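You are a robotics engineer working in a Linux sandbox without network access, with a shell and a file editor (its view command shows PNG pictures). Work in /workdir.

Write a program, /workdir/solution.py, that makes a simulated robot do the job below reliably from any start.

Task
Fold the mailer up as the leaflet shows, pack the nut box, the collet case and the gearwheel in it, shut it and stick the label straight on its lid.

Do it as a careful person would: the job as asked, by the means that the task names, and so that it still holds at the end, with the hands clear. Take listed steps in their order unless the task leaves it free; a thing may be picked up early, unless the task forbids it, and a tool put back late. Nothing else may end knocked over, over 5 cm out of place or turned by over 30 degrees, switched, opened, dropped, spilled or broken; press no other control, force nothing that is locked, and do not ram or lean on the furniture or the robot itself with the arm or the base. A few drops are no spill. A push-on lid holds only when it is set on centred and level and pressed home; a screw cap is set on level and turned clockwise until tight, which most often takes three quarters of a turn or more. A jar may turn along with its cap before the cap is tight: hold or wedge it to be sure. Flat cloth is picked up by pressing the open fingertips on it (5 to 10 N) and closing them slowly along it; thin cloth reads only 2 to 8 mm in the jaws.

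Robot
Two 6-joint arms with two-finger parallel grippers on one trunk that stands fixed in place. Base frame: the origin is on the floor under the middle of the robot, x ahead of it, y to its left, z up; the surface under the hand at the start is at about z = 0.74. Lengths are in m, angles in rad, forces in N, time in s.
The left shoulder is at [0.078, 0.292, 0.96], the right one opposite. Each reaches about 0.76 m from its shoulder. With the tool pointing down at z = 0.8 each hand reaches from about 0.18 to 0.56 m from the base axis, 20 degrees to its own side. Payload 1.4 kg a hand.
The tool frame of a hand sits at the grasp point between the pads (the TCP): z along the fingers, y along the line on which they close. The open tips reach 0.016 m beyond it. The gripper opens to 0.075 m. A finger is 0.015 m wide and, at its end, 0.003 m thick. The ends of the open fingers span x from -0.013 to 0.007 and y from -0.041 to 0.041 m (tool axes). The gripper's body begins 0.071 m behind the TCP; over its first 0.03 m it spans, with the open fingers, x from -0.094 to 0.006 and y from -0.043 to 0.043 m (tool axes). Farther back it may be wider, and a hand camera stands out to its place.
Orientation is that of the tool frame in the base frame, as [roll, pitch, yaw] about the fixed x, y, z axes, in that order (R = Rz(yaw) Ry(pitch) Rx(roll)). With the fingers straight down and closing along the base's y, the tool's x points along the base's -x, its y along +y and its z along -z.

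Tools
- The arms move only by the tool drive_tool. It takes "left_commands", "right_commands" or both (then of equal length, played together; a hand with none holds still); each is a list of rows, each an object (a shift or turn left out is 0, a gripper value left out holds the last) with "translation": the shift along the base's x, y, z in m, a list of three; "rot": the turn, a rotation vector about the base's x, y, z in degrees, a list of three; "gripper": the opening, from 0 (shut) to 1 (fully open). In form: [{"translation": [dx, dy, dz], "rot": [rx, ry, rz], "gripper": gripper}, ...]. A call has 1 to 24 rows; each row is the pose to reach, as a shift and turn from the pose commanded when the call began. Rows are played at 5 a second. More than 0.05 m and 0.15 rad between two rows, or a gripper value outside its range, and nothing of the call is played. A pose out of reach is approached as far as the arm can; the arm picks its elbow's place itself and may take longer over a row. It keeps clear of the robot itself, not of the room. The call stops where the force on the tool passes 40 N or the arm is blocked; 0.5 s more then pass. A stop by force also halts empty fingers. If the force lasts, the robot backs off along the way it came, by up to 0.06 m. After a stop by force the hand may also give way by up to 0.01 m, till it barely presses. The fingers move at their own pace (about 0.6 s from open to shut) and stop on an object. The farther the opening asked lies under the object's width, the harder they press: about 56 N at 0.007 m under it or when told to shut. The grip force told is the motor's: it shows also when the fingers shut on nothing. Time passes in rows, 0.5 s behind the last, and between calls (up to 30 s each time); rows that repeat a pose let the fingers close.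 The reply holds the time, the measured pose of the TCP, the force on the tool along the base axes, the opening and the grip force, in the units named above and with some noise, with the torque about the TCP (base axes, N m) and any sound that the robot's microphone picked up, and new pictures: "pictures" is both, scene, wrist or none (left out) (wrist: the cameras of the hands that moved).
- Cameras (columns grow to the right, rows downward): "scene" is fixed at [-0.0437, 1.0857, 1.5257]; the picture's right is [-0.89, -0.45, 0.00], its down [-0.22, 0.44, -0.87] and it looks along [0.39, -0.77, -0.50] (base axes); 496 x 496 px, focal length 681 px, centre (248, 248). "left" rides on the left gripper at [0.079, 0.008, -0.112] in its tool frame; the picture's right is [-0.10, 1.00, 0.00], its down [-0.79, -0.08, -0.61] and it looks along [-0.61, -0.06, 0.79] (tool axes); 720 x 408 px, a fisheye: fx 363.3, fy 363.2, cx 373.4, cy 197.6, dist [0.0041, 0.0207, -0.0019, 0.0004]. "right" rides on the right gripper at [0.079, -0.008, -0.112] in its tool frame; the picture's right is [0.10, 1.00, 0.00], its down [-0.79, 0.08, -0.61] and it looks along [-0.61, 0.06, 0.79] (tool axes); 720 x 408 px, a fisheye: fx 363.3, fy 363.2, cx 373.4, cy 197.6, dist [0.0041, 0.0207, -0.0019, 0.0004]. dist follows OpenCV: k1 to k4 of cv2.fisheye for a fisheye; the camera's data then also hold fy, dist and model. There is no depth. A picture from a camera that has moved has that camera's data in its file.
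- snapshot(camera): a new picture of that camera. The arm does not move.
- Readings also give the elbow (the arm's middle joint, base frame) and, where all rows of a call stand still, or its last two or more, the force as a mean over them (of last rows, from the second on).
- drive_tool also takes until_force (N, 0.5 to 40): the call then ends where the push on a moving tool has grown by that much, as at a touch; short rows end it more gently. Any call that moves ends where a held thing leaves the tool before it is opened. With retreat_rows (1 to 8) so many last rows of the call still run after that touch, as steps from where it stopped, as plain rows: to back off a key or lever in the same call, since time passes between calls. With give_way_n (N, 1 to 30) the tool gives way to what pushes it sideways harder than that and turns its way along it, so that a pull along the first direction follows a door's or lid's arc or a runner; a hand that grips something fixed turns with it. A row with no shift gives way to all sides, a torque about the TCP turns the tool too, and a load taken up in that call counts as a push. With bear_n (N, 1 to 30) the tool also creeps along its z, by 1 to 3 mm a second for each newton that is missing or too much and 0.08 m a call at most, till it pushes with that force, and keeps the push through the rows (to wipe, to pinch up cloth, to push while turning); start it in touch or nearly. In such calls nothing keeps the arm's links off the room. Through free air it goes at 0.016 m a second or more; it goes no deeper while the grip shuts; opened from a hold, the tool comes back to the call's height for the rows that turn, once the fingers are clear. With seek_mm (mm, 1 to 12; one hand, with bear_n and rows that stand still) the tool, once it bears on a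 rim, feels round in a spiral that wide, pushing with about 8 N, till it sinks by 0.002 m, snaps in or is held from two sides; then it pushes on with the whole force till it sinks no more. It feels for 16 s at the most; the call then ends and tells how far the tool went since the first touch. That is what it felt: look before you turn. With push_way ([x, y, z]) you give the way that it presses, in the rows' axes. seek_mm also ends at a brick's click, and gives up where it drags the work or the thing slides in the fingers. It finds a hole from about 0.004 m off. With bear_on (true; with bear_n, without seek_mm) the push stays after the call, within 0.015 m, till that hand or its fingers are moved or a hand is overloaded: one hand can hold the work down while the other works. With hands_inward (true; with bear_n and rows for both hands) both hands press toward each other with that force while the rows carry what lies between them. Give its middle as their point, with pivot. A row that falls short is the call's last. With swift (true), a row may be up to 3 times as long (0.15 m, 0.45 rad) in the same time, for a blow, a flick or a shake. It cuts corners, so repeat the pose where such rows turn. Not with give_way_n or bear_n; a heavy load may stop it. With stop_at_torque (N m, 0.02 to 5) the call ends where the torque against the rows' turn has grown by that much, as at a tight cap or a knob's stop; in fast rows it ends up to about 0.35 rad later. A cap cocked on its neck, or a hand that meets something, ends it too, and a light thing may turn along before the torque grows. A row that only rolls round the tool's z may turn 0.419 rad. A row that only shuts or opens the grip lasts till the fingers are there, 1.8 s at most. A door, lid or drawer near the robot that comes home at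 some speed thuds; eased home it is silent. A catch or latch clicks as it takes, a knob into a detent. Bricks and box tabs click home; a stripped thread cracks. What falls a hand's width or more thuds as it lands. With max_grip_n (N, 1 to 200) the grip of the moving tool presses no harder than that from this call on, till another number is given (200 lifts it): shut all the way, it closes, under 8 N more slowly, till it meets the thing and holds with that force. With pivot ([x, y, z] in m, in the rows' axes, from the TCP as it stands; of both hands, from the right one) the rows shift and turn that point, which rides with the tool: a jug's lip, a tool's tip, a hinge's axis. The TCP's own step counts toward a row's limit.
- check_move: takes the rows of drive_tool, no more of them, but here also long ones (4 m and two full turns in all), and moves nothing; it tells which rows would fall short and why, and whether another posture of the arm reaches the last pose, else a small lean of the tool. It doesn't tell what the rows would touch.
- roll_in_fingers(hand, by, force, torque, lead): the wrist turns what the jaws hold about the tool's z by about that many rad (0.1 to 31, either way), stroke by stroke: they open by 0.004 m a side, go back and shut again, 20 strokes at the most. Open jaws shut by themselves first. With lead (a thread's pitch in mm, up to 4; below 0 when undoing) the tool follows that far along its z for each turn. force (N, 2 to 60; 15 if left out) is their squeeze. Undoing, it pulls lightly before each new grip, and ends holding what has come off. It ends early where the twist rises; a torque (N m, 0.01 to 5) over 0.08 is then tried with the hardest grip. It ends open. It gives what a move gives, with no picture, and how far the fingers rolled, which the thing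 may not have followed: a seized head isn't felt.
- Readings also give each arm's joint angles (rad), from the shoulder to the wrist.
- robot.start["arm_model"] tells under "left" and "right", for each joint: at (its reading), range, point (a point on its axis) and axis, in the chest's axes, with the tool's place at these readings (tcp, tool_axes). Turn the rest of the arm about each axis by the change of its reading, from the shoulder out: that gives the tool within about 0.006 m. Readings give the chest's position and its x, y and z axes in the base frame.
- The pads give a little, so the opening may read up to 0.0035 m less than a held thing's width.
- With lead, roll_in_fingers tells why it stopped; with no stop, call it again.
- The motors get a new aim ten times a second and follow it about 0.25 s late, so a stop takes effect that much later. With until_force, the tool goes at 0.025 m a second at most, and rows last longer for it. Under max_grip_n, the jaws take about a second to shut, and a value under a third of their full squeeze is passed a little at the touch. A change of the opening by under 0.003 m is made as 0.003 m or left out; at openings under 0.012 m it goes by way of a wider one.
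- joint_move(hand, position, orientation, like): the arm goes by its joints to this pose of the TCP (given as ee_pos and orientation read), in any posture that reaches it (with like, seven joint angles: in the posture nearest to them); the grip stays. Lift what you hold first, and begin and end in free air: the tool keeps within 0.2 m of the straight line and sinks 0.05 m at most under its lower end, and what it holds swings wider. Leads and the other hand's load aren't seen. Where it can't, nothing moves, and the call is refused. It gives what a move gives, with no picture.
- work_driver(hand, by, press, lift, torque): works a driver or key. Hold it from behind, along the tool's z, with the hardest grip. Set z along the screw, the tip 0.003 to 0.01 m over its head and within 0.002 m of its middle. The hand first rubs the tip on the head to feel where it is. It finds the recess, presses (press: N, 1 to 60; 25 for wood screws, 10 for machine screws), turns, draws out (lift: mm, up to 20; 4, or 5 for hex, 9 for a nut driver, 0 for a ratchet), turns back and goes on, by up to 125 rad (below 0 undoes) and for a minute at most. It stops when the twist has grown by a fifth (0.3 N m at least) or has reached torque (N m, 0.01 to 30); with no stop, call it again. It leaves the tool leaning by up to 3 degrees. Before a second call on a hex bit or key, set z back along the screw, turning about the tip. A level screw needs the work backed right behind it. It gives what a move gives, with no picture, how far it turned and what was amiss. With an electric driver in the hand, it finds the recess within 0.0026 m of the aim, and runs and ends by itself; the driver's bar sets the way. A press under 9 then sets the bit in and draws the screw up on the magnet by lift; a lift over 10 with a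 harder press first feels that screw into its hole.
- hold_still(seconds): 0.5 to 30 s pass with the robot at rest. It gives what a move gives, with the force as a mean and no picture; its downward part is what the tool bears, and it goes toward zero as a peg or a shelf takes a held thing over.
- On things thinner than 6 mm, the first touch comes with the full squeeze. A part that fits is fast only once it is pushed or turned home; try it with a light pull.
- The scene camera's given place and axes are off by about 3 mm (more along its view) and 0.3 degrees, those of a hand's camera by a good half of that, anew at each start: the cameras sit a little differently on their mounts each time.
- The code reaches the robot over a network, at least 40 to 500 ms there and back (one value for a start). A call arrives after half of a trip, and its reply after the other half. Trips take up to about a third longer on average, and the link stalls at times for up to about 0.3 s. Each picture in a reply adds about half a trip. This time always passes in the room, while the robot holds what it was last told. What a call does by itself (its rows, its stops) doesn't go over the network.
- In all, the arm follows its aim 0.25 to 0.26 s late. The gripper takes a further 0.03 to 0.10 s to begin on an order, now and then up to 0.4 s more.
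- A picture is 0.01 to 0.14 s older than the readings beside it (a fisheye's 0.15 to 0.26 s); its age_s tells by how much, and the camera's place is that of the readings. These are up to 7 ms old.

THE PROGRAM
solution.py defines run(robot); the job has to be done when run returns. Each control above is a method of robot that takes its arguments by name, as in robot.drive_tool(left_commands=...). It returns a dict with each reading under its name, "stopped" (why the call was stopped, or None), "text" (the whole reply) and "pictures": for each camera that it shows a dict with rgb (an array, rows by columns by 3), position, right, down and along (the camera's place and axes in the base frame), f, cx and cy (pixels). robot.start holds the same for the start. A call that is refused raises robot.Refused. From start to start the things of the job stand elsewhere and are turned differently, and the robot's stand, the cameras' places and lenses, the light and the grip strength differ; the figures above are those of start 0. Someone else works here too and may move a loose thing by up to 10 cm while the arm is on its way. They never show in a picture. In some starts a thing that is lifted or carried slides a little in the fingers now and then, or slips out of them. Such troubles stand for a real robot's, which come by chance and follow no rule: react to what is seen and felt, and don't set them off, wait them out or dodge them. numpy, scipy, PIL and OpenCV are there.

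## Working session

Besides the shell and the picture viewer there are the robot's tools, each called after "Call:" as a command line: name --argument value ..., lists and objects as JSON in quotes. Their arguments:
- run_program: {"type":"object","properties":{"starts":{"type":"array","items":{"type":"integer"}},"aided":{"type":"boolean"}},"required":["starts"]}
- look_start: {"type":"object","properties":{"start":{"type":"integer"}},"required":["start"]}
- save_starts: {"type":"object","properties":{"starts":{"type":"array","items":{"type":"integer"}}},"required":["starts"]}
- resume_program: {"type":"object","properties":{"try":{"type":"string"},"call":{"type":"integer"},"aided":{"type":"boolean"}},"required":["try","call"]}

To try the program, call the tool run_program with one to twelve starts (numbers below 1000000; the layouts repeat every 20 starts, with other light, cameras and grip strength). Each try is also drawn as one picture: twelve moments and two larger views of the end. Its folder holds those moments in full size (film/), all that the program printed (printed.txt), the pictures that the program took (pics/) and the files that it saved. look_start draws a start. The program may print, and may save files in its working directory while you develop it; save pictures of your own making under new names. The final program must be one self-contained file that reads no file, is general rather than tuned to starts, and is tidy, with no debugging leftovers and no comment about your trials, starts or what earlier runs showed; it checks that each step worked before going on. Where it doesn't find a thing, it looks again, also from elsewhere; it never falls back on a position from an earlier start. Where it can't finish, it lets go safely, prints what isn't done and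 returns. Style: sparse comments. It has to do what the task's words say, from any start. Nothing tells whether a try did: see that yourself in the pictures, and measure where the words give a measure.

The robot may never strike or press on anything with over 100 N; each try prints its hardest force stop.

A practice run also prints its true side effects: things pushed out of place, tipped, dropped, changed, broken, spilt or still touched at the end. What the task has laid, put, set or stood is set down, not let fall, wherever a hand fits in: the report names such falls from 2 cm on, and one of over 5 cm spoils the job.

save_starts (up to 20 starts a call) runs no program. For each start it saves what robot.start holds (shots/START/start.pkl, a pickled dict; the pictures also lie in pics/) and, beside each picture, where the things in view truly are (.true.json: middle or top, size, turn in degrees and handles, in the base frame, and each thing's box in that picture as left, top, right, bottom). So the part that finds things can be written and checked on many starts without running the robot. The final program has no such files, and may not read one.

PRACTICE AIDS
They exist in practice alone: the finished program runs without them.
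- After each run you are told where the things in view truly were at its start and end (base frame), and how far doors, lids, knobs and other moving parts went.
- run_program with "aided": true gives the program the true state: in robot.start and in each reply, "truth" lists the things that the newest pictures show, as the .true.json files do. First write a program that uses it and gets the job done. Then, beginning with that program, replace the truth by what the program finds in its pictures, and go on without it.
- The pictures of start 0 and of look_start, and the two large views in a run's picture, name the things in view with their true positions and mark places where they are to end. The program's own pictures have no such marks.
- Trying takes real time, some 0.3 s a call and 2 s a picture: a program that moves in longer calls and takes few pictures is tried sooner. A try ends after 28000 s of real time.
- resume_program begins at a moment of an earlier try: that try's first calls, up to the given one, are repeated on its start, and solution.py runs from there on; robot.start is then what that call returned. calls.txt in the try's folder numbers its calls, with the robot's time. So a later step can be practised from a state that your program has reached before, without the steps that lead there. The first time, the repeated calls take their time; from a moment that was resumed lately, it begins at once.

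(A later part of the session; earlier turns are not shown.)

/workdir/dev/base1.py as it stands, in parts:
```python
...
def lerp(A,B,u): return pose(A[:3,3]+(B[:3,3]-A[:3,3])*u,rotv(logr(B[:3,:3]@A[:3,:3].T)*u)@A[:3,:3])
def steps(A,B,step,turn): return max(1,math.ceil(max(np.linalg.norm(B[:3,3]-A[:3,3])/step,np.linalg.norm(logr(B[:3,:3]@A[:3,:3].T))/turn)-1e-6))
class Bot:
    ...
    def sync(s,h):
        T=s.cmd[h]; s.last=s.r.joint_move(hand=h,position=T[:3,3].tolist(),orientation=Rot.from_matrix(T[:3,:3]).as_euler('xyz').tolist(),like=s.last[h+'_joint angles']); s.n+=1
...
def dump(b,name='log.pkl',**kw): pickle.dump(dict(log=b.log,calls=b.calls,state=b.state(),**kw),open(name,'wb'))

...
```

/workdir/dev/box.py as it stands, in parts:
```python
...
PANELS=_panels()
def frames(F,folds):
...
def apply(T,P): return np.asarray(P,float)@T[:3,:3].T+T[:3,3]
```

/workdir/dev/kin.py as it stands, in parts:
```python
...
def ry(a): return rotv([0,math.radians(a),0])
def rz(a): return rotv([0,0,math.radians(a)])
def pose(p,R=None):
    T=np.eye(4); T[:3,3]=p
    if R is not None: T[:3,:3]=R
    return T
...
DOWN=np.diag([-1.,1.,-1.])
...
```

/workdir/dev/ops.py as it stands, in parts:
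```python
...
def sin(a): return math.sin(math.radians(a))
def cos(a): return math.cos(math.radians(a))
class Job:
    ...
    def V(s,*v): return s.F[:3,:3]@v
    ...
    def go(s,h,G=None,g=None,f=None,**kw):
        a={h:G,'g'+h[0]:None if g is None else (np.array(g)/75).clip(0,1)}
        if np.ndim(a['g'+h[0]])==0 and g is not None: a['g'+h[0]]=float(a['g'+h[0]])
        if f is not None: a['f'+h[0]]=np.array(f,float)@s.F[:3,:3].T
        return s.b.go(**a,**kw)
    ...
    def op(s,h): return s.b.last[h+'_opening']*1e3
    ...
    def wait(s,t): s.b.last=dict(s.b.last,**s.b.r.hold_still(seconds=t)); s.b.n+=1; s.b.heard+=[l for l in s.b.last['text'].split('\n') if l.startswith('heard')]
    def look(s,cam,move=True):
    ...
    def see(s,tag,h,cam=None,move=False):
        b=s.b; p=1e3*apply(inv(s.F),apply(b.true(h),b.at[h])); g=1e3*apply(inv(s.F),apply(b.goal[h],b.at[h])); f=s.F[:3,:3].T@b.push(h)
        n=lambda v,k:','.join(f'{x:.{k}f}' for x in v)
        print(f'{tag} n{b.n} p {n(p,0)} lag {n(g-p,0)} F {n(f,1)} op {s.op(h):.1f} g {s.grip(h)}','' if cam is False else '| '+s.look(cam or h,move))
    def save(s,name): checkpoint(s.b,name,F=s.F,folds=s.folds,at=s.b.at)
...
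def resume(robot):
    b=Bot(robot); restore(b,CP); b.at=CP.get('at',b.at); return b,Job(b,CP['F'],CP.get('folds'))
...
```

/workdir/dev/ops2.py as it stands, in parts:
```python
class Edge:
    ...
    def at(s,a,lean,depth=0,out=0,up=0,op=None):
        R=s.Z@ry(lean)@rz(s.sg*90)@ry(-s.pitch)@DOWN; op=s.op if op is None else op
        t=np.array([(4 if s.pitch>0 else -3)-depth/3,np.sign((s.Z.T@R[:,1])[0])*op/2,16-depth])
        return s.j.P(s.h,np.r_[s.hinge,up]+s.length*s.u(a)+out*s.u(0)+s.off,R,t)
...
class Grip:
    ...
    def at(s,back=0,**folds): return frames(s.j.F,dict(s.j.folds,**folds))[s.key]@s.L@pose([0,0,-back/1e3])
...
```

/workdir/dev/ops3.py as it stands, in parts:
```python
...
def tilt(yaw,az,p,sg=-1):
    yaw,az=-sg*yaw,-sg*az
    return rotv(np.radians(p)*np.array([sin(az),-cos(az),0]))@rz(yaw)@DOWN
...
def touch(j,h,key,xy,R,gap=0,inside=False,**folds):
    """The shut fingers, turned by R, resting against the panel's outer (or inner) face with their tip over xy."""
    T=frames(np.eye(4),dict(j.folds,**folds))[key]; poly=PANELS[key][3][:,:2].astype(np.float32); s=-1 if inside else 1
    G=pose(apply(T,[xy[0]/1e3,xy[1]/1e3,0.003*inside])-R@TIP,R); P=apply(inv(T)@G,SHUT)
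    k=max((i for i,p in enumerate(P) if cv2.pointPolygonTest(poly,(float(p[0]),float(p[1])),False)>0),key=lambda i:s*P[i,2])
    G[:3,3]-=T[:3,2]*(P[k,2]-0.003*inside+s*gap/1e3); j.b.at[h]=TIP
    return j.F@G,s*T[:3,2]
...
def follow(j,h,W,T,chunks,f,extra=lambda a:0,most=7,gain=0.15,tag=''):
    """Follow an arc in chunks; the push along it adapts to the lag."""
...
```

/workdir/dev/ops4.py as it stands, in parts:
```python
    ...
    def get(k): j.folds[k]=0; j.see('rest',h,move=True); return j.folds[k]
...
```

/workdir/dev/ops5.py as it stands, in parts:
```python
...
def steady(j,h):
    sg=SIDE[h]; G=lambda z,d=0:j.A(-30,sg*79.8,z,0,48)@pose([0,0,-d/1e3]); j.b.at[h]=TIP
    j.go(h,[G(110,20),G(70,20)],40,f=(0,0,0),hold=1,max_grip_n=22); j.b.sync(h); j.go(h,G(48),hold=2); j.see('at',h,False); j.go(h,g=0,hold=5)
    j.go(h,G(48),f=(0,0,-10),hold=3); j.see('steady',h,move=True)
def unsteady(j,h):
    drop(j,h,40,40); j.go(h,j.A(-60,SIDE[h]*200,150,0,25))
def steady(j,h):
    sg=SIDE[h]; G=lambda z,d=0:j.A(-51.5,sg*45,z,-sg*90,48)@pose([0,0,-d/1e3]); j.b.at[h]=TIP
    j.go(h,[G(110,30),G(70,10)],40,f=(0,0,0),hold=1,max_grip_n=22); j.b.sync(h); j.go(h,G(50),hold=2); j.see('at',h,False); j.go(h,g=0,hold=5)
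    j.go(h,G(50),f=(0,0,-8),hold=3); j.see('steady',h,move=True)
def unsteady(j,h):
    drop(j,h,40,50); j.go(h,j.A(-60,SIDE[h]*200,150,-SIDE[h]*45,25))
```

```bash
cd /workdir/dev; ./pr 170 | head -26
```

```text
/workdir/runs/084_start9/
at n432 p -51,-44,58 lag -1,-1,-1 F -0.3,-0.1,-0.2 op 39.8 g 0.0 
steady n434 p -51,-47,55 lag -1,2,1 F -0.1,0.8,-7.8 op 2.7 g 21.2 | M [0.376, -0.063, 0.741] 4 0 wingR 15
by n436 p 78,112,119 lag -1,0,-1 F -0.0,-0.0,-0.3 | M [0.376, -0.063, 0.741] 4 0 wingR 15
 45 n438 p 34,111,117 lag -3,-4,2 F -1.0,-1.1,0.3 | M [0.376, -0.063, 0.742] 4 1 wingL 15 wingR 15
 90 n440 p 25,90,118 lag -16,-11,-0 F -2.3,-3.4,-0.0 | M [0.376, -0.063, 0.743] 4 1 lid 10 wingL 33 wingR 15
 135 n442 p 39,68,123 lag -22,-20,-5 F 0.3,-6.4,-3.1 | M [0.379, -0.065, 0.744] 1 2 lid 10 wingL 59 wingR 15
 168 n444 p 61,59,128 lag -26,-25,-10 F 1.1,-6.8,-3.9 | M [0.383, -0.068, 0.745] -1 3 lid 2 wingL 72 wingR 15
held n446 p 61,59,128 lag -26,-24,-10 F 1.0,-6.7,-3.7 | M [0.383, -0.069, 0.745] -1 3 lid 2 wingL 72 wingR 15
rest n449 p -14,156,148 lag -1,1,-0 F -0.6,0.5,0.8 | M [0.374, -0.064, 0.741] 4 0 wingL 40 wingR 15
at n458 p -50,45,59 lag -1,-0,-2 F 0.1,-1.2,-1.3 op 39.9 g 0.1 
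steady n460 p -53,47,55 lag 1,-2,1 F 0.2,-0.7,-8.4 op 2.7 g 21.3 | M [0.376, -0.063, 0.742] 4 0 wingL 40 wingR 15
by n462 p 60,-116,122 lag -2,-1,-3 F 0.1,0.5,-1.0 | M [0.376, -0.063, 0.742] 4 0 wingL 40 wingR 15
 45 n464 p 28,-107,117 lag -1,1,2 F -0.8,-0.0,0.5 | M [0.376, -0.063, 0.742] 4 0 lid 4 wingL 40 wingR 35
 90 n466 p 13,-82,117 lag -3,3,1 F -0.6,1.5,0.6 | M [0.376, -0.063, 0.742] 4 0 lid 3 wingL 40 wingR 82
 135 n468 p 19,-49,118 lag -1,1,-0 F 1.0,1.1,0.0 | M [0.376, -0.063, 0.741] 4 0 lid -2 wingL 40 wingR 128
 168 n470 p 41,-37,121 lag -3,3,-2 F 2.0,1.4,-1.1 | M [0.376, -0.063, 0.741] 4 0 lid -4 wingL 40 wingR 157
held n472 p 41,-37,121 lag -3,3,-2 F 1.9,1.3,-1.0 | M [0.376, -0.063, 0.741] 4 0 lid -4 wingR 158
rest n475 p -12,-157,147 lag 1,-0,2 F -0.2,-0.5,1.2 | M [0.376, -0.063, 0.741] 4 0 wingL 40 wingR 92
CHECKPOINT q 480
by n481 p 60,-19,231 lag -1,-1,-0 F -0.1,0.0,0.1 | M [0.376, -0.063, 0.741] 4 0 wingL 40 wingR 92
on n483 p 58,-20,223 lag 0,-0,2 F -0.1,0.0,-1.5 | M [0.376, -0.063, 0.741] 4 0 wingL 40 wingR 92
 30 n485 p 15,-18,220 lag -9,-2,-7 F 0.2,0.3,-4.0 | M [0.376, -0.063, 0.741] 4 0 flap 4 lid 10 wingL 40 wingR 92
 60 n487 p 9,-16,218 lag -23,-4,-29 F 2.0,2.7,-9.4 | M [0.376, -0.063, 0.741] 4 0 flap 8 lid 11 wingL 40 wingR 92
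 90 n489 p -10,-25,157 lag -6,5,2 F -1.0,0.3,0.5 | M [0.376, -0.063, 0.741] 4 0 wingL 40 wingR 92
 118 n491 p -3,-22,134 lag -3,2,-0 F 0.5,0.5,-1.0 | M [0.376, -0.063, 0.741] 4 0 wingL 40 wingR 92
```

```bash
cd /workdir/dev; cat >> ops5.py <<'E'
def wing(j,h,top=168):
    sg=SIDE[h]; key='wing'+'RL'[sg>0]; w0=j.folds.get(key,0)
    R=lambda w:tilt(*[np.interp(w,[0,45,90,130,150],v) for v in([88,80,70,55,45],[88,80,70,55,45],[42,42,45,53,57])],sg)
    W=lambda w,gap=0:touch(j,h,key,(116.5+52,sg*(72.5+43)),R(w),gap,**{key:w,'lid':np.interp(w,[0,20,90,130],[0,4,3,-2])})
    G=W(w0,12)[0]; j.go(h,[pose(j.V(0,sg*0.06,0.03))@G,G],0,f=(0,0,0),hold=1,max_grip_n=20); j.see('by',h)
    A=[w0]+list(np.arange(w0+5,top-5,10))+[top]
    follow(j,h,lambda w:W(w)[0],lambda w:W(w)[1],[A[:3]]+[A[i:i+3] for i in range(3,len(A),3)],2.0,most=5)
    j.wait(5); j.see('held',h)
    j.go(h,[W(w)[0] for w in(150,130,110,95,80)]+[W(75,8)[0]],f=[(0,0,0)],step=0.02)
    j.go(h,pose(j.V(-0.03,sg*0.06,0.03))@j.b.goal[h],hold=1); j.see('rest',h,move=True)
def flap(j,h,top=104):
    sg=SIDE[h]; deep=16
    def W(a,L=0,out=0):
        T=frames(np.eye(4),dict(j.folds,lid=L,flap=a))['flap']; t=min(a+L,50); z=np.array([sin(t)*cos(58),-sg*sin(58),-cos(t)*cos(58)])
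        n=T[:3,2]; tau=math.asin(n@z); y=n-(n@z)*z; y*=-sg/np.linalg.norm(y); R=np.c_[np.cross(y,z),y,z]; j.b.at[h]=np.array([-0.003,0,0.016-deep/2e3])
        return j.F@pose(apply(T,[0.2155+0.022,sg*(0.068-deep/2e3),0.0015])-R@j.b.at[h]-z*out/1e3,R),max(0,2+deep*1.15*math.sin(abs(tau)))*(abs(tau)>0.02),n
    a0=j.folds.get('flap',0); L0=j.folds.get('lid',0)
    j.go(h,[W(a0,L0,80)[0],W(a0,L0,40)[0]],40,f=(0,0,0),hold=1,max_grip_n=20); j.go(h,W(a0,L0)[0],hold=2); j.see('at',h); j.go(h,g=0,hold=5); j.see('grab',h,False)
    for A in([10,20,30,40,50],[60,70,80],[88,96,top]):
        K=[W(a) for a in A]; j.go(h,[k[0] for k in K],[k[1] for k in K],turn=0.2,hold=2); j.see(f' {A[-1]}',h,'scene')
    j.wait(6); j.see('held',h)
    j.go(h,[W(a)[0] for a in(85,70,58)],16); j.go(h,g=30,hold=2); j.go(h,W(58,0,50)[0],hold=1); j.see('rest',h,move=True)
def tuck(j,h):
    sg=SIDE[h]; r=42; y=sg*8
    def W(L,a,op=None,lean=None,rear=False,up=0):
        T=frames(np.eye(4),dict(j.folds,lid=L,flap=a)); A=1e3*apply(T['flap'],[0.2155+r/1e3,y/1e3,0]); B=1e3*apply(T['lid'],[0.2155-r/1e3,y/1e3,0])
        if lean is None: lean=math.degrees(math.atan2(B[2]-A[2],B[0]-A[0]))
        if op is None: op=np.linalg.norm(A-B)
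        R=ry(-lean)@rz(-sg*90)@ry(-18)@DOWN; s=np.sign(R[0,1])*(1 if rear else -1)
        return j.P(h,(B if rear else A)+[0,0,up],R,np.array([4,s*op/2,16.])),op
    def do(K,tag,**kw):
        P=[];O=[]; A,a=j.b.goal[h],j.op(h)
        for B,c in K:
            m=max(steps(A,B,0.006,0.1),int(abs(c-a)/8)+1); P+=[lerp(A,B,i/m) for i in range(1,m+1)]; O+=list(np.linspace(a,c,m+1)[1:]); A,a=B,c
        j.go(h,P,O,hold=2,**kw); j.see(tag,h,'scene'); print('    ',j.look(h,False))
    a0=j.folds['flap']; G=W(0,a0,72,0,up=12)[0]
    j.go(h,[pose(j.V(-0.03,sg*0.06,0.02))@G,G],72,f=(0,0,0),hold=1,max_grip_n=20); j.see('by',h)
    do([W(2,a0,72,0),W(6,75,72,0),W(8,95,72,0)],'95',f=(0.3,0,-1.5))
    do([W(12,118,66,0),W(22,118,55,0),W(32,118)],'118',f=(0,0,-1.2))
    do([W(42,118),W(52,118)],'52',f=(-0.3,0,-1.5))
    do([W(58,116),W(65,114)],'65',f=(-0.3,0,-1.8))
    j.save('s')
    do([W(68,100,72,20,True),W(78,95,74,5,True),W(90,90,74,0,True)],'shut',f=(0,0,-3))
    do([W(90,90,74,0,True)],'press',f=(0,0,-8))
    do([W(90,90,74,0,True,30)],'off',f=(0,0,0))
E
cat > e18.py <<'E'
Job.quiet=[k for k in PANELS if k not in('lid','flap','wingL','wingR')]
def run(robot):
    b,j=resume(robot)
    try:
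        b.sync('left'); steady(j,'left'); wing(j,'right'); j.go('right',j.A(-60,-200,150,45,25)); unsteady(j,'left'); steady(j,'right'); wing(j,'left'); j.save('q')
        flap(j,'left'); unsteady(j,'right'); j.save('r'); tuck(j,'left'); j.save('t')
    finally: dump(b)
E
./mk ../runs/082_start9/cp_p.pkl e18.py
```

```text
(no output)
```

Call:
resume_program --try "082_start9" --call 428 --aided true

```text
start 9: the program crashed; ended at 801 s after 66 calls; force stops 0; side effects: none; picture: runs/085_start9/film.png
truly, at the start (base frame, m): mailer middle [0.38, -0.086, 0.741], turned -84.0 degrees; nut box middle [0.446, 0.284, 0.748], turned 22.0 degrees; mailer inside top [0.384, -0.085, 0.743], turned -84.0 degrees; collet case middle [0.367, 0.377, 0.748], turned -94.0 degrees; gearwheel middle [0.304, 0.219, 0.748], turned -131.0 degrees; label middle [0.56, -0.28, 0.806], turned -90.0 degrees; mailer left inner wall middle [0.36, 0.1, 0.741], turned to -0.0 degrees (shut 90.0, open 0.0); mailer front wall middle [0.296, -0.095, 0.741], turned to 0.0 degrees (shut 90.0, open 0.0); mailer left wall top middle [0.364, 0.065, 0.741], turned to -0.0 degrees (shut 90.0, open 0.0); mailer left front ear middle [0.287, 0.007, 0.741], turned to -0.0 degrees (shut 90.0, open 0.0); mailer left outer wall middle [0.367, 0.03, 0.741], turned to -0.0 degrees (shut 90.0, open 0.0); mailer right front ear middle [0.308, -0.197, 0.741], turned to -0.0 degrees (shut 90.0, open 0.0); mailer left back ear middle [0.451, 0.025, 0.741], turned to 0.0 degrees (shut 90.0, open 0.0); mailer right outer wall middle [0.392, -0.201, 0.741], turned to -0.0 degrees (shut 90.0, open 0.0); mailer back wall middle [0.463, -0.077, 0.741], turned to -0.0 degrees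 (shut 90.0, open 0.0); leaflet middle [0.634, 0.293, 0.873], turned -91.0 degrees
truly, at the end (base frame, m): mailer middle [0.379, -0.064, 0.741], turned -87.0 degrees; nut box middle [0.379, -0.108, 0.751], turned -3.0 degrees; mailer inside top [0.383, -0.064, 0.743], turned -87.0 degrees; collet case middle [0.375, -0.022, 0.751], turned -174.0 degrees; gearwheel middle [0.381, -0.061, 0.751], turned -60.0 degrees; label middle [0.56, -0.28, 0.806], turned -90.0 degrees; mailer left lid wing middle [0.401, 0.007, 0.856], turned to 95.4 degrees (shut 90.0, open 0.0); mailer tuck flap middle [0.407, -0.062, 0.926], turned to 45.0 degrees (shut 90.0, open 0.0); mailer left wall top middle [0.374, 0.016, 0.807], turned to 88.7 degrees (shut 90.0, open 0.0); mailer lid middle [0.429, -0.061, 0.856], turned to 1.3 degrees (shut 90.0, open 0.0); mailer left outer wall middle [0.374, 0.02, 0.774], turned to 89.6 degrees (shut 90.0, open 0.0); mailer left inner wall middle [0.375, 0.012, 0.775], turned to 90.6 degrees (shut 90.0, open 0.0); mailer right lid wing middle [0.409, -0.133, 0.856], turned to 93.5 degrees (shut 90.0, open 0.0); mailer right wall top middle [0.384, -0.144, 0.807], turned to 81.8 degrees (shut 90.0, open 0.0); mailer right front ear middle [0.355, -0.145, 0.773], turned to 89.5 degrees (shut 90.0, open 0.0); mailer right outer wall middle [0.384, -0.147, 0.774], turned to 89.6 degrees (shut 90.0, open 0.0)
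truly, parts that move: mailer left inner wall turns from 90 (shut) to 0 (open) degrees: -0 at the start, -0 to 90.6 on the way, 90.6 at the end; mailer front wall turns from 90 (shut) to 0 (open) degrees: 0 at the start, 0 to 90.8 on the way, 90 at the end; mailer left wall top turns from 90 (shut) to 0 (open) degrees: -0 at the start, -0 to 89 on the way, 88.7 at the end; mailer left front ear turns from 90 (shut) to 0 (open) degrees: -0 at the start, -0 to 89.5 on the way, 89.4 at the end; mailer left outer wall turns from 90 (shut) to 0 (open) degrees: -0 at the start, -0 to 89.6 on the way, 89.6 at the end; mailer right front ear turns from 90 (shut) to 0 (open) degrees: -0 at the start, -0 to 89.5 on the way, 89.5 at the end; mailer left back ear turns from 90 (shut) to 0 (open) degrees: 0 at the start, 0 to 89.4 on the way, 89.4 at the end; mailer right outer wall turns from 90 (shut) to 0 (open) degrees: -0 at the start, -0 to 89.6 on the way, 89.6 at the end
8 lag -0.0 f 1.5 n469 p 41,34,120 lag -1,-2,-1 F 3.1,-2.1,-1.8 op 0.0 g 0.0 
held n470 p 41,34,121 lag -1,-2,-1 F 2.9,-1.9,-1.7 op 0.0 g 0.0 | M [0.377, -0.063, 0.741] 4 0 lid -4 wingL 163 wingR 94
rest n473 p -16,157,147 lag -0,1,0 F -0.3,0.2,0.4 op 0.0 g 0.1 | M [0.377, -0.063, 0.741] 4 0 wingL 95 wingR 94
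CHECKPOINT q 474
at n476 p 58,61,190 lag -0,-1,-3 F 0.5,-1.4,-1.1 op 39.9 g 0.1 | M [0.377, -0.063, 0.741] 4 0 wingL 95 wingR 94
grab n478 p 56,62,186 lag 1,-2,1 F 0.1,-0.3,-0.1 op 2.6 g 21.5 
 50 n479 p 35,62,180 lag 2,-2,0 F 3.3,-3.4,-1.8 op 2.6 g 21.7 | M [0.378, -0.064, 0.742] 3 0 flap 46 lid 2 wingL 95 wingR 94
 80 n481 p 33,60,173 lag -1,0,-3 F 0.8,-0.7,-0.6 op 6.5 g 5.9 | M [0.378, -0.064, 0.741] 3 0 flap 62 lid 4 wingL 95 wingR 94
 104 n483 p 33,58,169 lag -2,2,-8 F 0.1,-0.1,-0.8 op 10.9 g 4.6 | M [0.379, -0.064, 0.741] 3 0 flap 79 lid 4 wingL 95 wingR 94
held n485 p 33,58,169 lag -2,2,-8 F 0.0,-0.1,-0.8 op 10.9 g 4.4 | M [0.379, -0.064, 0.741] 3 0 flap 79 lid 4 wingL 95 wingR 94
rest n489 p 14,102,195 lag -0,0,-1 F -0.1,-0.1,-0.0 op 29.8 g 0.0 | M [0.379, -0.064, 0.741] 3 0 flap 45 wingL 95 wingR 94
CHECKPOINT r 494
  marginal left [ 0.4259 -0.0324  0.9713] 0.0042
Traceback (most recent call last):
  File "solution.py", line 797, in run
    flap(j,'left'); unsteady(j,'right'); j.save('r'); tuck(j,'left'); j.save('t')
                                                      ~~~~^^^^^^^^^^
  File "solution.py", line 781, in tuck
    j.go(h,[pose(j.V(-0.03,sg*0.06,0.02))@G,G],72,f=(0,0,0),hold=1,max_grip_n=20); j.see('by',h)
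    ~~~~^^^^^^^^^^^^^^^^^^^^^^^^^^^^^^^^^^^^^^^^^^^^^^^^^^^^^^^^^^^^^^^^^^^^^^^^^
  File "solution.py", line 297, in go
    return s.b.go(**a,**kw)
           ~~~~~~^^^^^^^^^^
  File "solution.py", line 188, in go
    return s.path(P,g,**kw)
           ~~~~~~^^^^^^^^^^
  File "solution.py", line 196, in path
    T[h],q[h]=s.tocmd(h,P[h][k],q[h],s.f[h]); s.goal[h]=P[h][k]
              ~~~~~~~^^^^^^^^^^^^^^^^^^^^^^^
  File "solution.py", line 173, in tocmd
    if e>8e-3: raise RuntimeError(f'unreachable {h} {G[:3,3]} {e:.3f} {q}')
               ^^^^^^^^^^^^^^^^^^^^^^^^^^^^^^^^^^^^^^^^^^^^^^^^^^^^^^^^^^^^
RuntimeError: unreachable left [ 0.437  -0.0518  0.9647] 0.038 [ 0.738   0.9865  0.4349  1.4165  1.3517 -0.7551]
```

```bash
cd /workdir/dev; ./pr 170 | head -36
```

```text
/workdir/runs/085_start9/
at n432 p -51,46,58 lag -0,-1,-2 F 0.3,-1.1,-1.5 op 40.3 g 0.0 
steady n434 p -53,47,55 lag 2,-2,2 F 0.2,-0.5,-8.2 op 2.7 g 21.4 | M [0.377, -0.063, 0.741] 4 0 
by n436 p 52,-122,114 lag 5,3,5 F -0.9,0.1,1.9 | M [0.377, -0.063, 0.741] 4 0 wingR 15
 30 lag -10.9 f 0.5 n438 p 21,-113,109 lag 12,-0,8 F -1.9,-0.2,3.2 
 60 lag 4.4 f 1.2 n439 p 14,-106,110 lag 2,6,7 F -1.5,0.6,2.8 
 90 lag 6.3 f 2.1 n440 p 5,-85,111 lag 2,6,6 F -1.0,1.8,1.9 
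 90 lag 2.6 f 2.5 n441 p 3,-81,112 lag 4,3,4 F -0.7,2.1,1.5 
 120 lag 1.7 f 2.7 n442 p 12,-56,117 lag 2,1,2 F 0.3,2.0,1.2 
 150 lag -1.2 f 2.6 n443 p 32,-40,124 lag -3,3,-5 F 3.9,4.1,-2.6 
 168 lag -0.7 f 2.5 n444 p 42,-38,120 lag -2,6,-1 F 3.7,3.5,-2.1 
held n445 p 42,-38,120 lag -2,6,-1 F 3.6,3.4,-2.1 | M [0.377, -0.063, 0.741] 4 0 lid -4 wingR 160
rest n448 p -24,-163,139 lag 6,5,7 F -0.6,0.2,2.7 | M [0.377, -0.063, 0.741] 4 0 wingR 94
at n457 p -50,-45,59 lag -1,-0,-2 F -0.1,0.6,-1.0 op 39.9 g 0.0 
steady n459 p -52,-47,56 lag 0,2,1 F 0.0,0.8,-7.8 op 2.7 g 21.0 | M [0.377, -0.063, 0.741] 4 0 wingR 94
by n461 p 74,116,120 lag 1,-1,-2 F 0.5,-0.6,-1.1 | M [0.377, -0.063, 0.741] 4 0 wingR 94
 14 lag -7.6 f 0.9 n463 p 39,116,114 lag 8,-0,4 F -0.7,-0.3,0.4 
 44 lag 7.0 f 1.9 n464 p 29,114,115 lag -4,-6,3 F -0.9,-1.8,0.1 
 44 lag 4.3 f 2.6 n465 p 27,112,114 lag -2,-4,3 F -1.7,-1.8,0.5 
 74 lag -1.5 f 2.3 n466 p 10,89,115 lag 0,1,2 F -1.1,-1.1,1.5 
 104 lag -3.4 f 1.8 n467 p 10,64,120 lag -1,3,-2 F 0.3,-1.3,0.7 
 134 lag -1.9 f 1.5 n468 p 23,46,124 lag -3,0,-4 F 2.1,-2.2,-1.4 
 168 lag -0.0 f 1.5 n469 p 41,34,120 lag -1,-2,-1 F 3.1,-2.1,-1.8 
held n470 p 41,34,121 lag -1,-2,-1 F 2.9,-1.9,-1.7 | M [0.377, -0.063, 0.741] 4 0 lid -4 wingL 163 wingR 94
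rest n473 p -16,157,147 lag -0,1,0 F -0.3,0.2,0.4 | M [0.377, -0.063, 0.741] 4 0 wingL 95 wingR 94
CHECKPOINT q 474
at n476 p 58,61,190 lag -0,-1,-3 F 0.5,-1.4,-1.1 op 39.9 g 0.1 | M [0.377, -0.063, 0.741] 4 0 wingL 95 wingR 94
grab n478 p 56,62,186 lag 1,-2,1 F 0.1,-0.3,-0.1 op 2.6 g 21.5 
 50 n479 p 35,62,180 lag 2,-2,0 F 3.3,-3.4,-1.8 op 2.6 g 21.7 | M [0.378, -0.064, 0.742] 3 0 flap 46 lid 2 wingL 95 wingR 94
 80 n481 p 33,60,173 lag -1,0,-3 F 0.8,-0.7,-0.6 op 6.5 g 5.9 | M [0.378, -0.064, 0.741] 3 0 flap 62 lid 4 wingL 95 wingR 94
 104 n483 p 33,58,169 lag -2,2,-8 F 0.1,-0.1,-0.8 op 10.9 g 4.6 | M [0.379, -0.064, 0.741] 3 0 flap 79 lid 4 wingL 95 wingR 94
held n485 p 33,58,169 lag -2,2,-8 F 0.0,-0.1,-0.8 op 10.9 g 4.4 | M [0.379, -0.064, 0.741] 3 0 flap 79 lid 4 wingL 95 wingR 94
rest n489 p 14,102,195 lag -0,0,-1 F -0.1,-0.1,-0.0 op 29.8 g 0.0 | M [0.379, -0.064, 0.741] 3 0 flap 45 wingL 95 wingR 94
CHECKPOINT r 494
 marginal left [0.4259 -0.0324 0.9713] 0.0042
Traceback (most recent call last):
```

```bash
cd /workdir/dev; sed -i 's/R=ry(-lean)@rz(-sg\*90)@ry(-18)@DOWN/R=ry(-lean)@rz(-sg*90)@ry(-40)@DOWN/' ops5.py
cat > e18.py <<'E'
Job.quiet=[k for k in PANELS if k not in('lid','flap','wingL','wingR')]
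def run(robot):
    b,j=resume(robot)
    try:
        tuck(j,'left'); j.save('t')
    finally: dump(b)
E
./mk ../runs/085_start9/cp_r.pkl e18.py
```

```text
(no output)
```

Call:
resume_program --try "085_start9" --call 494 --aided true

```text
start 9: the program ran to its end; ended at 822 s after 23 calls; force stops 0; side effects: spares box flap is still touched; picture: runs/086_start9/film.png
truly, at the start (base frame, m): mailer middle [0.38, -0.086, 0.741], turned -84.0 degrees; nut box middle [0.446, 0.284, 0.748], turned 22.0 degrees; mailer inside top [0.384, -0.085, 0.743], turned -84.0 degrees; collet case middle [0.367, 0.377, 0.748], turned -94.0 degrees; gearwheel middle [0.304, 0.219, 0.748], turned -131.0 degrees; label middle [0.56, -0.28, 0.806], turned -90.0 degrees; mailer left inner wall middle [0.36, 0.1, 0.741], turned to -0.0 degrees (shut 90.0, open 0.0); mailer front wall middle [0.296, -0.095, 0.741], turned to 0.0 degrees (shut 90.0, open 0.0); mailer left wall top middle [0.364, 0.065, 0.741], turned to -0.0 degrees (shut 90.0, open 0.0); mailer left front ear middle [0.287, 0.007, 0.741], turned to -0.0 degrees (shut 90.0, open 0.0); mailer left outer wall middle [0.367, 0.03, 0.741], turned to -0.0 degrees (shut 90.0, open 0.0); mailer right front ear middle [0.308, -0.197, 0.741], turned to -0.0 degrees (shut 90.0, open 0.0); mailer left back ear middle [0.451, 0.025, 0.741], turned to 0.0 degrees (shut 90.0, open 0.0); mailer right outer wall middle [0.392, -0.201, 0.741], turned to -0.0 degrees (shut 90.0, open 0.0); mailer back wall middle [0.463, -0.077, 0.741], turned to -0.0 degrees (shut 90.0, open 0.0); leaflet middle [0.634, 0.293, 0.873], turned -91.0 degrees
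truly, at the end (base frame, m): mailer middle [0.38, -0.064, 0.741], turned -87.0 degrees; nut box middle [0.38, -0.108, 0.751], turned -3.0 degrees; collet case middle [0.376, -0.022, 0.751], turned -174.0 degrees; gearwheel middle [0.382, -0.061, 0.751], turned -60.0 degrees; label middle [0.56, -0.28, 0.806], turned -90.0 degrees; mailer tuck flap middle [0.31, -0.067, 0.832], turned to 40.3 degrees (shut 90.0, open 0.0); mailer lid middle [0.384, -0.064, 0.824], turned to 68.2 degrees (shut 90.0, open 0.0); mailer front wall middle [0.329, -0.067, 0.774], turned to 90.8 degrees (shut 90.0, open 0.0); mailer left lid wing middle [0.372, 0.006, 0.802], turned to 95.3 degrees (shut 90.0, open 0.0); mailer left wall top middle [0.376, 0.016, 0.807], turned to 88.6 degrees (shut 90.0, open 0.0); mailer left inner wall middle [0.376, 0.012, 0.775], turned to 90.8 degrees (shut 90.0, open 0.0); mailer right lid wing middle [0.38, -0.135, 0.802], turned to 93.4 degrees (shut 90.0, open 0.0); mailer left outer wall middle [0.376, 0.02, 0.774], turned to 89.6 degrees (shut 90.0, open 0.0); mailer right wall top middle [0.384, -0.144, 0.807], turned to 81.8 degrees (shut 90.0, open 0.0); mailer back wall middle [0.431, -0.061, 0.774], turned to 90.9 degrees (shut 90.0, open 0.0); mailer right outer wall middle [0.385, -0.147, 0.774], turned to 89.6 degrees (shut 90.0, open 0.0)
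truly, parts that move: mailer left inner wall turns from 90 (shut) to 0 (open) degrees: -0 at the start, -0 to 90.8 on the way, 90.8 at the end; mailer front wall turns from 90 (shut) to 0 (open) degrees: 0 at the start, 0 to 91 on the way, 90.8 at the end; mailer left wall top turns from 90 (shut) to 0 (open) degrees: -0 at the start, -0 to 89 on the way, 88.6 at the end; mailer left front ear turns from 90 (shut) to 0 (open) degrees: -0 at the start, -0 to 89.5 on the way, 89.4 at the end; mailer left outer wall turns from 90 (shut) to 0 (open) degrees: -0 at the start, -0 to 89.6 on the way, 89.6 at the end; mailer right front ear turns from 90 (shut) to 0 (open) degrees: -0 at the start, -0 to -0 on the way, -0 at the end; mailer left back ear turns from 90 (shut) to 0 (open) degrees: 0 at the start, 0 to 89.5 on the way, 89.5 at the end; mailer right outer wall turns from 90 (shut) to 0 (open) degrees: -0 at the start, -0 to 89.6 on the way, 89.6 at the end
by n495 p 21,9,209 lag 1,-1,-1 F -0.1,0.1,-0.3 op 72.2 g 0.0 | M [0.379, -0.064, 0.741] 3 0 flap 45 wingL 95 wingR 94
95 n497 p -1,5,164 lag -3,3,-8 F 0.4,-0.3,-3.3 op 72.2 g 0.1 | M [0.379, -0.064, 0.741] 3 0 flap 58 lid 22 wingL 95 wingR 94
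     M [0.379, -0.064, 0.741] 3 0 flap 58 lid 22 wingL 95 wingR 94
118 n500 p -36,6,114 lag 11,2,-1 F 1.8,0.4,-1.9 op 46.1 g 1.4 | M [0.38, -0.064, 0.741] 3 0 flap 46 lid 64 wingL 95 wingR 94
     M [0.38, -0.064, 0.741] 3 0 flap 46 lid 64 wingL 95 wingR 94
52 n503 p -48,10,78 lag 12,-2,7 F 1.2,0.3,-0.6 op 45.9 g 0.6 | M [0.38, -0.064, 0.741] 3 0 flap 46 lid 86 wingL 95 wingR 93
     M [0.38, -0.064, 0.741] 3 0 flap 46 lid 86 wingL 95 wingR 93
65 n506 p -47,1,75 lag 6,7,-10 F 4.6,-4.1,-8.6 op 48.8 g 0.2 | M [0.38, -0.064, 0.741] 3 0 flap 30 lid 89 wingL 95 wingR 93
     M [0.38, -0.064, 0.741] 3 0 flap 30 lid 89 wingL 95 wingR 93
CHECKPOINT s 508
shut n509 p -8,13,73 lag 4,-5,-4 F 2.1,-3.3,-7.7 op 71.6 g 0.0 | M [0.38, -0.064, 0.741] 3 0 flap 40 lid 87 wingL 95 wingR 93
     M [0.38, -0.064, 0.741] 3 0 flap 40 lid 87 wingL 95 wingR 93
press n512 p -11,13,72 lag 5,-5,-4 F 2.3,-3.4,-12.9 op 71.6 g 0.2 | M [0.38, -0.064, 0.741] 3 0 flap 36 lid 87 wingL 95 wingR 93
     M [0.38, -0.064, 0.741] 3 0 flap 36 lid 87 wingL 95 wingR 93
off n515 p -8,9,95 lag 1,-1,2 F -0.1,0.2,0.6 op 71.7 g 0.1 | M [0.38, -0.064, 0.741] 3 0 flap 40 lid 68 wingL 95 wingR 93
     M [0.38, -0.064, 0.741] 3 0 flap 40 lid 68 wingL 95 wingR 93
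CHECKPOINT t 517
```

```bash
cd /workdir/dev; ./pr 170 | head -10
```

```text
/workdir/runs/086_start9/
by n495 p 21,9,209 lag 1,-1,-1 F -0.1,0.1,-0.3 op 72.2 g 0.0 | M [0.379, -0.064, 0.741] 3 0 flap 45 wingL 95 wingR 94
95 n497 p -1,5,164 lag -3,3,-8 F 0.4,-0.3,-3.3 op 72.2 g 0.1 | M [0.379, -0.064, 0.741] 3 0 flap 58 lid 22 wingL 95 wingR 94
 M [0.379, -0.064, 0.741] 3 0 flap 58 lid 22 wingL 95 wingR 94
118 n500 p -36,6,114 lag 11,2,-1 F 1.8,0.4,-1.9 op 46.1 g 1.4 | M [0.38, -0.064, 0.741] 3 0 flap 46 lid 64 wingL 95 wingR 94
 M [0.38, -0.064, 0.741] 3 0 flap 46 lid 64 wingL 95 wingR 94
52 n503 p -48,10,78 lag 12,-2,7 F 1.2,0.3,-0.6 op 45.9 g 0.6 | M [0.38, -0.064, 0.741] 3 0 flap 46 lid 86 wingL 95 wingR 93
 M [0.38, -0.064, 0.741] 3 0 flap 46 lid 86 wingL 95 wingR 93
65 n506 p -47,1,75 lag 6,7,-10 F 4.6,-4.1,-8.6 op 48.8 g 0.2 | M [0.38, -0.064, 0.741] 3 0 flap 30 lid 89 wingL 95 wingR 93
 M [0.38, -0.064, 0.741] 3 0 flap 30 lid 89 wingL 95 wingR 93
```

```bash
cd /workdir/dev; cat >> ops5.py <<'E'
def play(j,h,K,step=0.006,**kw):
    P=[];O=[]; A,a=j.b.goal[h],j.op(h)
    for B,c in K:
        m=max(steps(A,B,step,0.1),int(abs(c-a)/8)+1); P+=[lerp(A,B,i/m) for i in range(1,m+1)]; O+=list(np.linspace(a,c,m+1)[1:]); A,a=B,c
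    j.go(h,P,O,**kw)
def flap(j,h,top=128):
    sg=SIDE[h]
    def W(a,L=0,op=3,r=42,out=0,gap=0):
        T=frames(np.eye(4),dict(j.folds,lid=L,flap=a))['flap']; R=ry(-min(a+L,52))@rz(-sg*90)@ry(-40)@DOWN
        p=1e3*apply(T,[0.2155+r/1e3,sg*0.02,-gap/1e3])
        return j.P(h,p-out*R[:,2],R,np.array([0,np.sign(R[0,1])*op/2,16.]))
    a0=j.folds.get('flap',0); L0=j.folds.get('lid',0)
    j.go(h,[W(a0,L0,40,out=70,gap=18),W(a0,L0,40,out=35,gap=18)],40,f=(0,0,0),hold=1,max_grip_n=15); j.go(h,W(a0,L0,40,gap=18),hold=2); j.see('at',h); j.go(h,g=0,hold=5); j.see('grab',h,False)
    j.go(h,[W(a) for a in(10,20,30,40,52)],hold=1); j.see(' 52',h,'scene')
    n=lambda a:np.array([-cos(a),0,-sin(a)]); F=lambda a:1.5*n(a)+0.6*n(a+90)
    play(j,h,[(W(55,0,20),20),(W(65,0,45),45),(W(80,0,60,43),60)],f=F(65),hold=1); j.see(' 80',h,'scene')
    play(j,h,[(W(90,0,60,44),60),(W(105,0,60,45),60)],f=F(95),hold=1); j.see(' 105',h,'scene')
    play(j,h,[(W(115,0,60,45),60),(W(top,0,60,45),60)],f=1.8*n(top),hold=2); j.see(' top',h,'scene')
    j.wait(6); j.see('held',h)
    j.go(h,[W(a,0,60,48) for a in(110,90,70)]+[W(62,0,60,48,30,5)],f=[(0,0,0)],hold=1); j.see('rest',h,'scene',True)
E
cat > e18.py <<'E'
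Job.quiet=[k for k in PANELS if k not in('lid','flap','wingL','wingR')]
def run(robot):
    b,j=resume(robot)
    try:
        unsteady(j,'right'); flap(j,'left'); j.save('r'); tuck(j,'left'); j.save('t')
    finally: dump(b)
E
./mk ../runs/085_start9/cp_q.pkl e18.py
```

```text
(no output)
```

Call:
resume_program --try "085_start9" --call 474 --aided true

```text
start 9: the program ran to its end; ended at 823 s after 43 calls; force stops 0; side effects: spares box flap is still touched; picture: runs/087_start9/film.png
truly, at the start (base frame, m): mailer middle [0.38, -0.086, 0.741], turned -84.0 degrees; nut box middle [0.446, 0.284, 0.748], turned 22.0 degrees; mailer inside top [0.384, -0.085, 0.743], turned -84.0 degrees; collet case middle [0.367, 0.377, 0.748], turned -94.0 degrees; gearwheel middle [0.304, 0.219, 0.748], turned -131.0 degrees; label middle [0.56, -0.28, 0.806], turned -90.0 degrees; mailer left inner wall middle [0.36, 0.1, 0.741], turned to -0.0 degrees (shut 90.0, open 0.0); mailer front wall middle [0.296, -0.095, 0.741], turned to 0.0 degrees (shut 90.0, open 0.0); mailer left wall top middle [0.364, 0.065, 0.741], turned to -0.0 degrees (shut 90.0, open 0.0); mailer left front ear middle [0.287, 0.007, 0.741], turned to -0.0 degrees (shut 90.0, open 0.0); mailer left outer wall middle [0.367, 0.03, 0.741], turned to -0.0 degrees (shut 90.0, open 0.0); mailer right front ear middle [0.308, -0.197, 0.741], turned to -0.0 degrees (shut 90.0, open 0.0); mailer left back ear middle [0.451, 0.025, 0.741], turned to 0.0 degrees (shut 90.0, open 0.0); mailer right outer wall middle [0.392, -0.201, 0.741], turned to -0.0 degrees (shut 90.0, open 0.0); mailer back wall middle [0.463, -0.077, 0.741], turned to -0.0 degrees (shut 90.0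, open 0.0); leaflet middle [0.634, 0.293, 0.873], turned -91.0 degrees
truly, at the end (base frame, m): mailer middle [0.384, -0.065, 0.741], turned -87.0 degrees; collet case middle [0.379, -0.023, 0.751], turned -174.0 degrees; gearwheel middle [0.384, -0.061, 0.751], turned -61.0 degrees; label middle [0.56, -0.28, 0.806], turned -90.0 degrees; mailer tuck flap middle [0.308, -0.068, 0.829], turned to 17.1 degrees (shut 90.0, open 0.0); mailer lid middle [0.385, -0.065, 0.819], turned to 74.9 degrees (shut 90.0, open 0.0); mailer front wall middle [0.332, -0.067, 0.774], turned to 90.1 degrees (shut 90.0, open 0.0); mailer left lid wing middle [0.377, 0.005, 0.795], turned to 95.3 degrees (shut 90.0, open 0.0); mailer left wall top middle [0.38, 0.015, 0.807], turned to 88.8 degrees (shut 90.0, open 0.0); mailer left outer wall middle [0.38, 0.019, 0.774], turned to 89.6 degrees (shut 90.0, open 0.0); mailer right lid wing middle [0.383, -0.136, 0.795], turned to 93.4 degrees (shut 90.0, open 0.0); mailer right wall top middle [0.387, -0.145, 0.807], turned to 81.8 degrees (shut 90.0, open 0.0); mailer back wall middle [0.435, -0.063, 0.774], turned to 91.1 degrees (shut 90.0, open 0.0); mailer right outer wall middle [0.387, -0.148, 0.774], turned to 89.6 degrees (shut 90.0, open 0.0); red gear guard middle [0.34, -0.584, 0.765], turned -90.0 degrees; motor module middle [0.24, -0.581, 0.766], turned -90.0 degrees
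truly, parts that move: mailer left inner wall turns from 90 (shut) to 0 (open) degrees: -0 at the start, -0 to 90.6 on the way, 90.6 at the end; mailer front wall turns from 90 (shut) to 0 (open) degrees: 0 at the start, 0 to 90.8 on the way, 90.1 at the end; mailer left wall top turns from 90 (shut) to 0 (open) degrees: -0 at the start, -0 to 89 on the way, 88.8 at the end; mailer left front ear turns from 90 (shut) to 0 (open) degrees: -0 at the start, -0 to 89.5 on the way, 89.4 at the end; mailer left outer wall turns from 90 (shut) to 0 (open) degrees: -0 at the start, -0 to 89.6 on the way, 89.6 at the end; mailer right front ear turns from 90 (shut) to 0 (open) degrees: -0 at the start, -0 to 89.5 on the way, 89.5 at the end; mailer left back ear turns from 90 (shut) to 0 (open) degrees: 0 at the start, 0 to 89.5 on the way, 89.5 at the end; mailer right outer wall turns from 90 (shut) to 0 (open) degrees: -0 at the start, -0 to 89.6 on the way, 89.6 at the end
at n480 p 76,20,209 lag 1,0,-2 F 0.3,-0.4,-0.6 op 39.9 g 0.1 | M [0.377, -0.063, 0.741] 4 0 wingL 95 wingR 94
grab n482 p 77,20,206 lag 1,0,0 F 0.0,0.1,0.1 op 2.4 g 22.2 
 52 n483 p 20,19,194 lag 3,1,-1 F 2.6,-1.2,-1.0 op 2.6 g 22.1 | M [0.383, -0.065, 0.742] 3 0 flap 44 lid 6 wingL 95 wingR 94
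 80 n485 p 12,19,180 lag -1,1,-5 F 0.8,-0.5,-2.5 op 60.5 g 0.7 | M [0.384, -0.065, 0.742] 3 0 flap 32 lid 16 wingL 95 wingR 94
 105 n487 p 15,18,169 lag -6,2,-14 F 0.2,0.1,-2.7 op 60.7 g 0.8 | M [0.384, -0.065, 0.741] 3 0 flap 31 lid 19 wingL 95 wingR 93
 top n489 p 23,19,155 lag -6,1,-16 F 1.7,-1.0,-3.5 op 60.7 g 1.5 | M [0.384, -0.065, 0.741] 3 0 flap 27 lid 24 wingL 95 wingR 93
held n491 p 23,19,155 lag -6,1,-15 F 1.6,-1.0,-3.4 op 60.7 g 0.7 | M [0.384, -0.065, 0.741] 3 0 flap 27 lid 24 wingL 95 wingR 93
rest n493 p -8,39,211 lag -2,1,-4 F -0.6,0.6,-0.1 op 60.5 g 0.1 | M [0.384, -0.065, 0.741] 3 0 flap 21 lid 16 wingL 95 wingR 93
CHECKPOINT r 494
by n495 p 33,10,218 lag 0,-2,-2 F -0.2,-0.1,-0.5 op 72.4 g 0.0 | M [0.384, -0.065, 0.741] 3 0 flap 20 lid 11 wingL 95 wingR 93
95 n497 p 2,6,160 lag -8,2,-4 F -0.6,-0.0,-2.2 op 72.4 g 0.1 | M [0.384, -0.065, 0.742] 3 0 flap 20 lid 28 wingL 95 wingR 93
     M [0.384, -0.065, 0.742] 3 0 flap 20 lid 28 wingL 95 wingR 93
118 n500 p -15,6,116 lag -11,2,-3 F -1.3,0.6,-0.9 op 46.2 g 0.1 | M [0.384, -0.065, 0.742] 3 0 flap 19 lid 54 wingL 95 wingR 93
     M [0.384, -0.065, 0.742] 3 0 flap 19 lid 54 wingL 95 wingR 93
52 n503 p -38,8,82 lag 1,-0,3 F -0.8,0.8,-0.1 op 46.4 g 0.0 | M [0.384, -0.065, 0.741] 3 0 flap 19 lid 83 wingL 95 wingR 93
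     M [0.384, -0.065, 0.741] 3 0 flap 19 lid 83 wingL 95 wingR 93
65 n506 p -38,2,75 lag -4,6,-11 F 1.1,-1.2,-4.8 op 49.1 g 0.0 | M [0.384, -0.065, 0.741] 3 0 flap 18 lid 87 wingL 95 wingR 93
     M [0.384, -0.065, 0.741] 3 0 flap 18 lid 87 wingL 95 wingR 93
CHECKPOINT s 508
shut n509 p -11,12,72 lag 4,-4,-5 F 2.2,-3.3,-7.9 op 71.6 g 0.1 | M [0.384, -0.065, 0.741] 3 0 flap 17 lid 88 wingL 95 wingR 93
     M [0.384, -0.065, 0.741] 3 0 flap 17 lid 88 wingL 95 wingR 93
press n512 p -13,11,71 lag 6,-3,-4 F 2.3,-2.9,-12.3 op 71.6 g 0.0 | M [0.384, -0.065, 0.741] 3 0 flap 14 lid 88 wingL 95 wingR 93
     M [0.384, -0.065, 0.741] 3 0 flap 14 lid 88 wingL 95 wingR 93
off n515 p -9,10,94 lag 3,-2,3 F 0.1,0.1,0.6 op 71.7 g 0.1 | M [0.384, -0.065, 0.741] 3 0 flap 17 lid 75 wingL 95 wingR 93
     M [0.384, -0.065, 0.741] 3 0 flap 17 lid 75 wingL 95 wingR 93
CHECKPOINT t 517
```

```bash
cd /workdir/dev; ./pr 170 | head -12
```

```text
/workdir/runs/087_start9/
at n480 p 76,20,209 lag 1,0,-2 F 0.3,-0.4,-0.6 op 39.9 g 0.1 | M [0.377, -0.063, 0.741] 4 0 wingL 95 wingR 94
grab n482 p 77,20,206 lag 1,0,0 F 0.0,0.1,0.1 op 2.4 g 22.2 
 52 n483 p 20,19,194 lag 3,1,-1 F 2.6,-1.2,-1.0 op 2.6 g 22.1 | M [0.383, -0.065, 0.742] 3 0 flap 44 lid 6 wingL 95 wingR 94
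 80 n485 p 12,19,180 lag -1,1,-5 F 0.8,-0.5,-2.5 op 60.5 g 0.7 | M [0.384, -0.065, 0.742] 3 0 flap 32 lid 16 wingL 95 wingR 94
 105 n487 p 15,18,169 lag -6,2,-14 F 0.2,0.1,-2.7 op 60.7 g 0.8 | M [0.384, -0.065, 0.741] 3 0 flap 31 lid 19 wingL 95 wingR 93
 top n489 p 23,19,155 lag -6,1,-16 F 1.7,-1.0,-3.5 op 60.7 g 1.5 | M [0.384, -0.065, 0.741] 3 0 flap 27 lid 24 wingL 95 wingR 93
held n491 p 23,19,155 lag -6,1,-15 F 1.6,-1.0,-3.4 op 60.7 g 0.7 | M [0.384, -0.065, 0.741] 3 0 flap 27 lid 24 wingL 95 wingR 93
rest n493 p -8,39,211 lag -2,1,-4 F -0.6,0.6,-0.1 op 60.5 g 0.1 | M [0.384, -0.065, 0.741] 3 0 flap 21 lid 16 wingL 95 wingR 93
CHECKPOINT r 494
by n495 p 33,10,218 lag 0,-2,-2 F -0.2,-0.1,-0.5 op 72.4 g 0.0 | M [0.384, -0.065, 0.741] 3 0 flap 20 lid 11 wingL 95 wingR 93
95 n497 p 2,6,160 lag -8,2,-4 F -0.6,-0.0,-2.2 op 72.4 g 0.1 | M [0.384, -0.065, 0.742] 3 0 flap 20 lid 28 wingL 95 wingR 93
```

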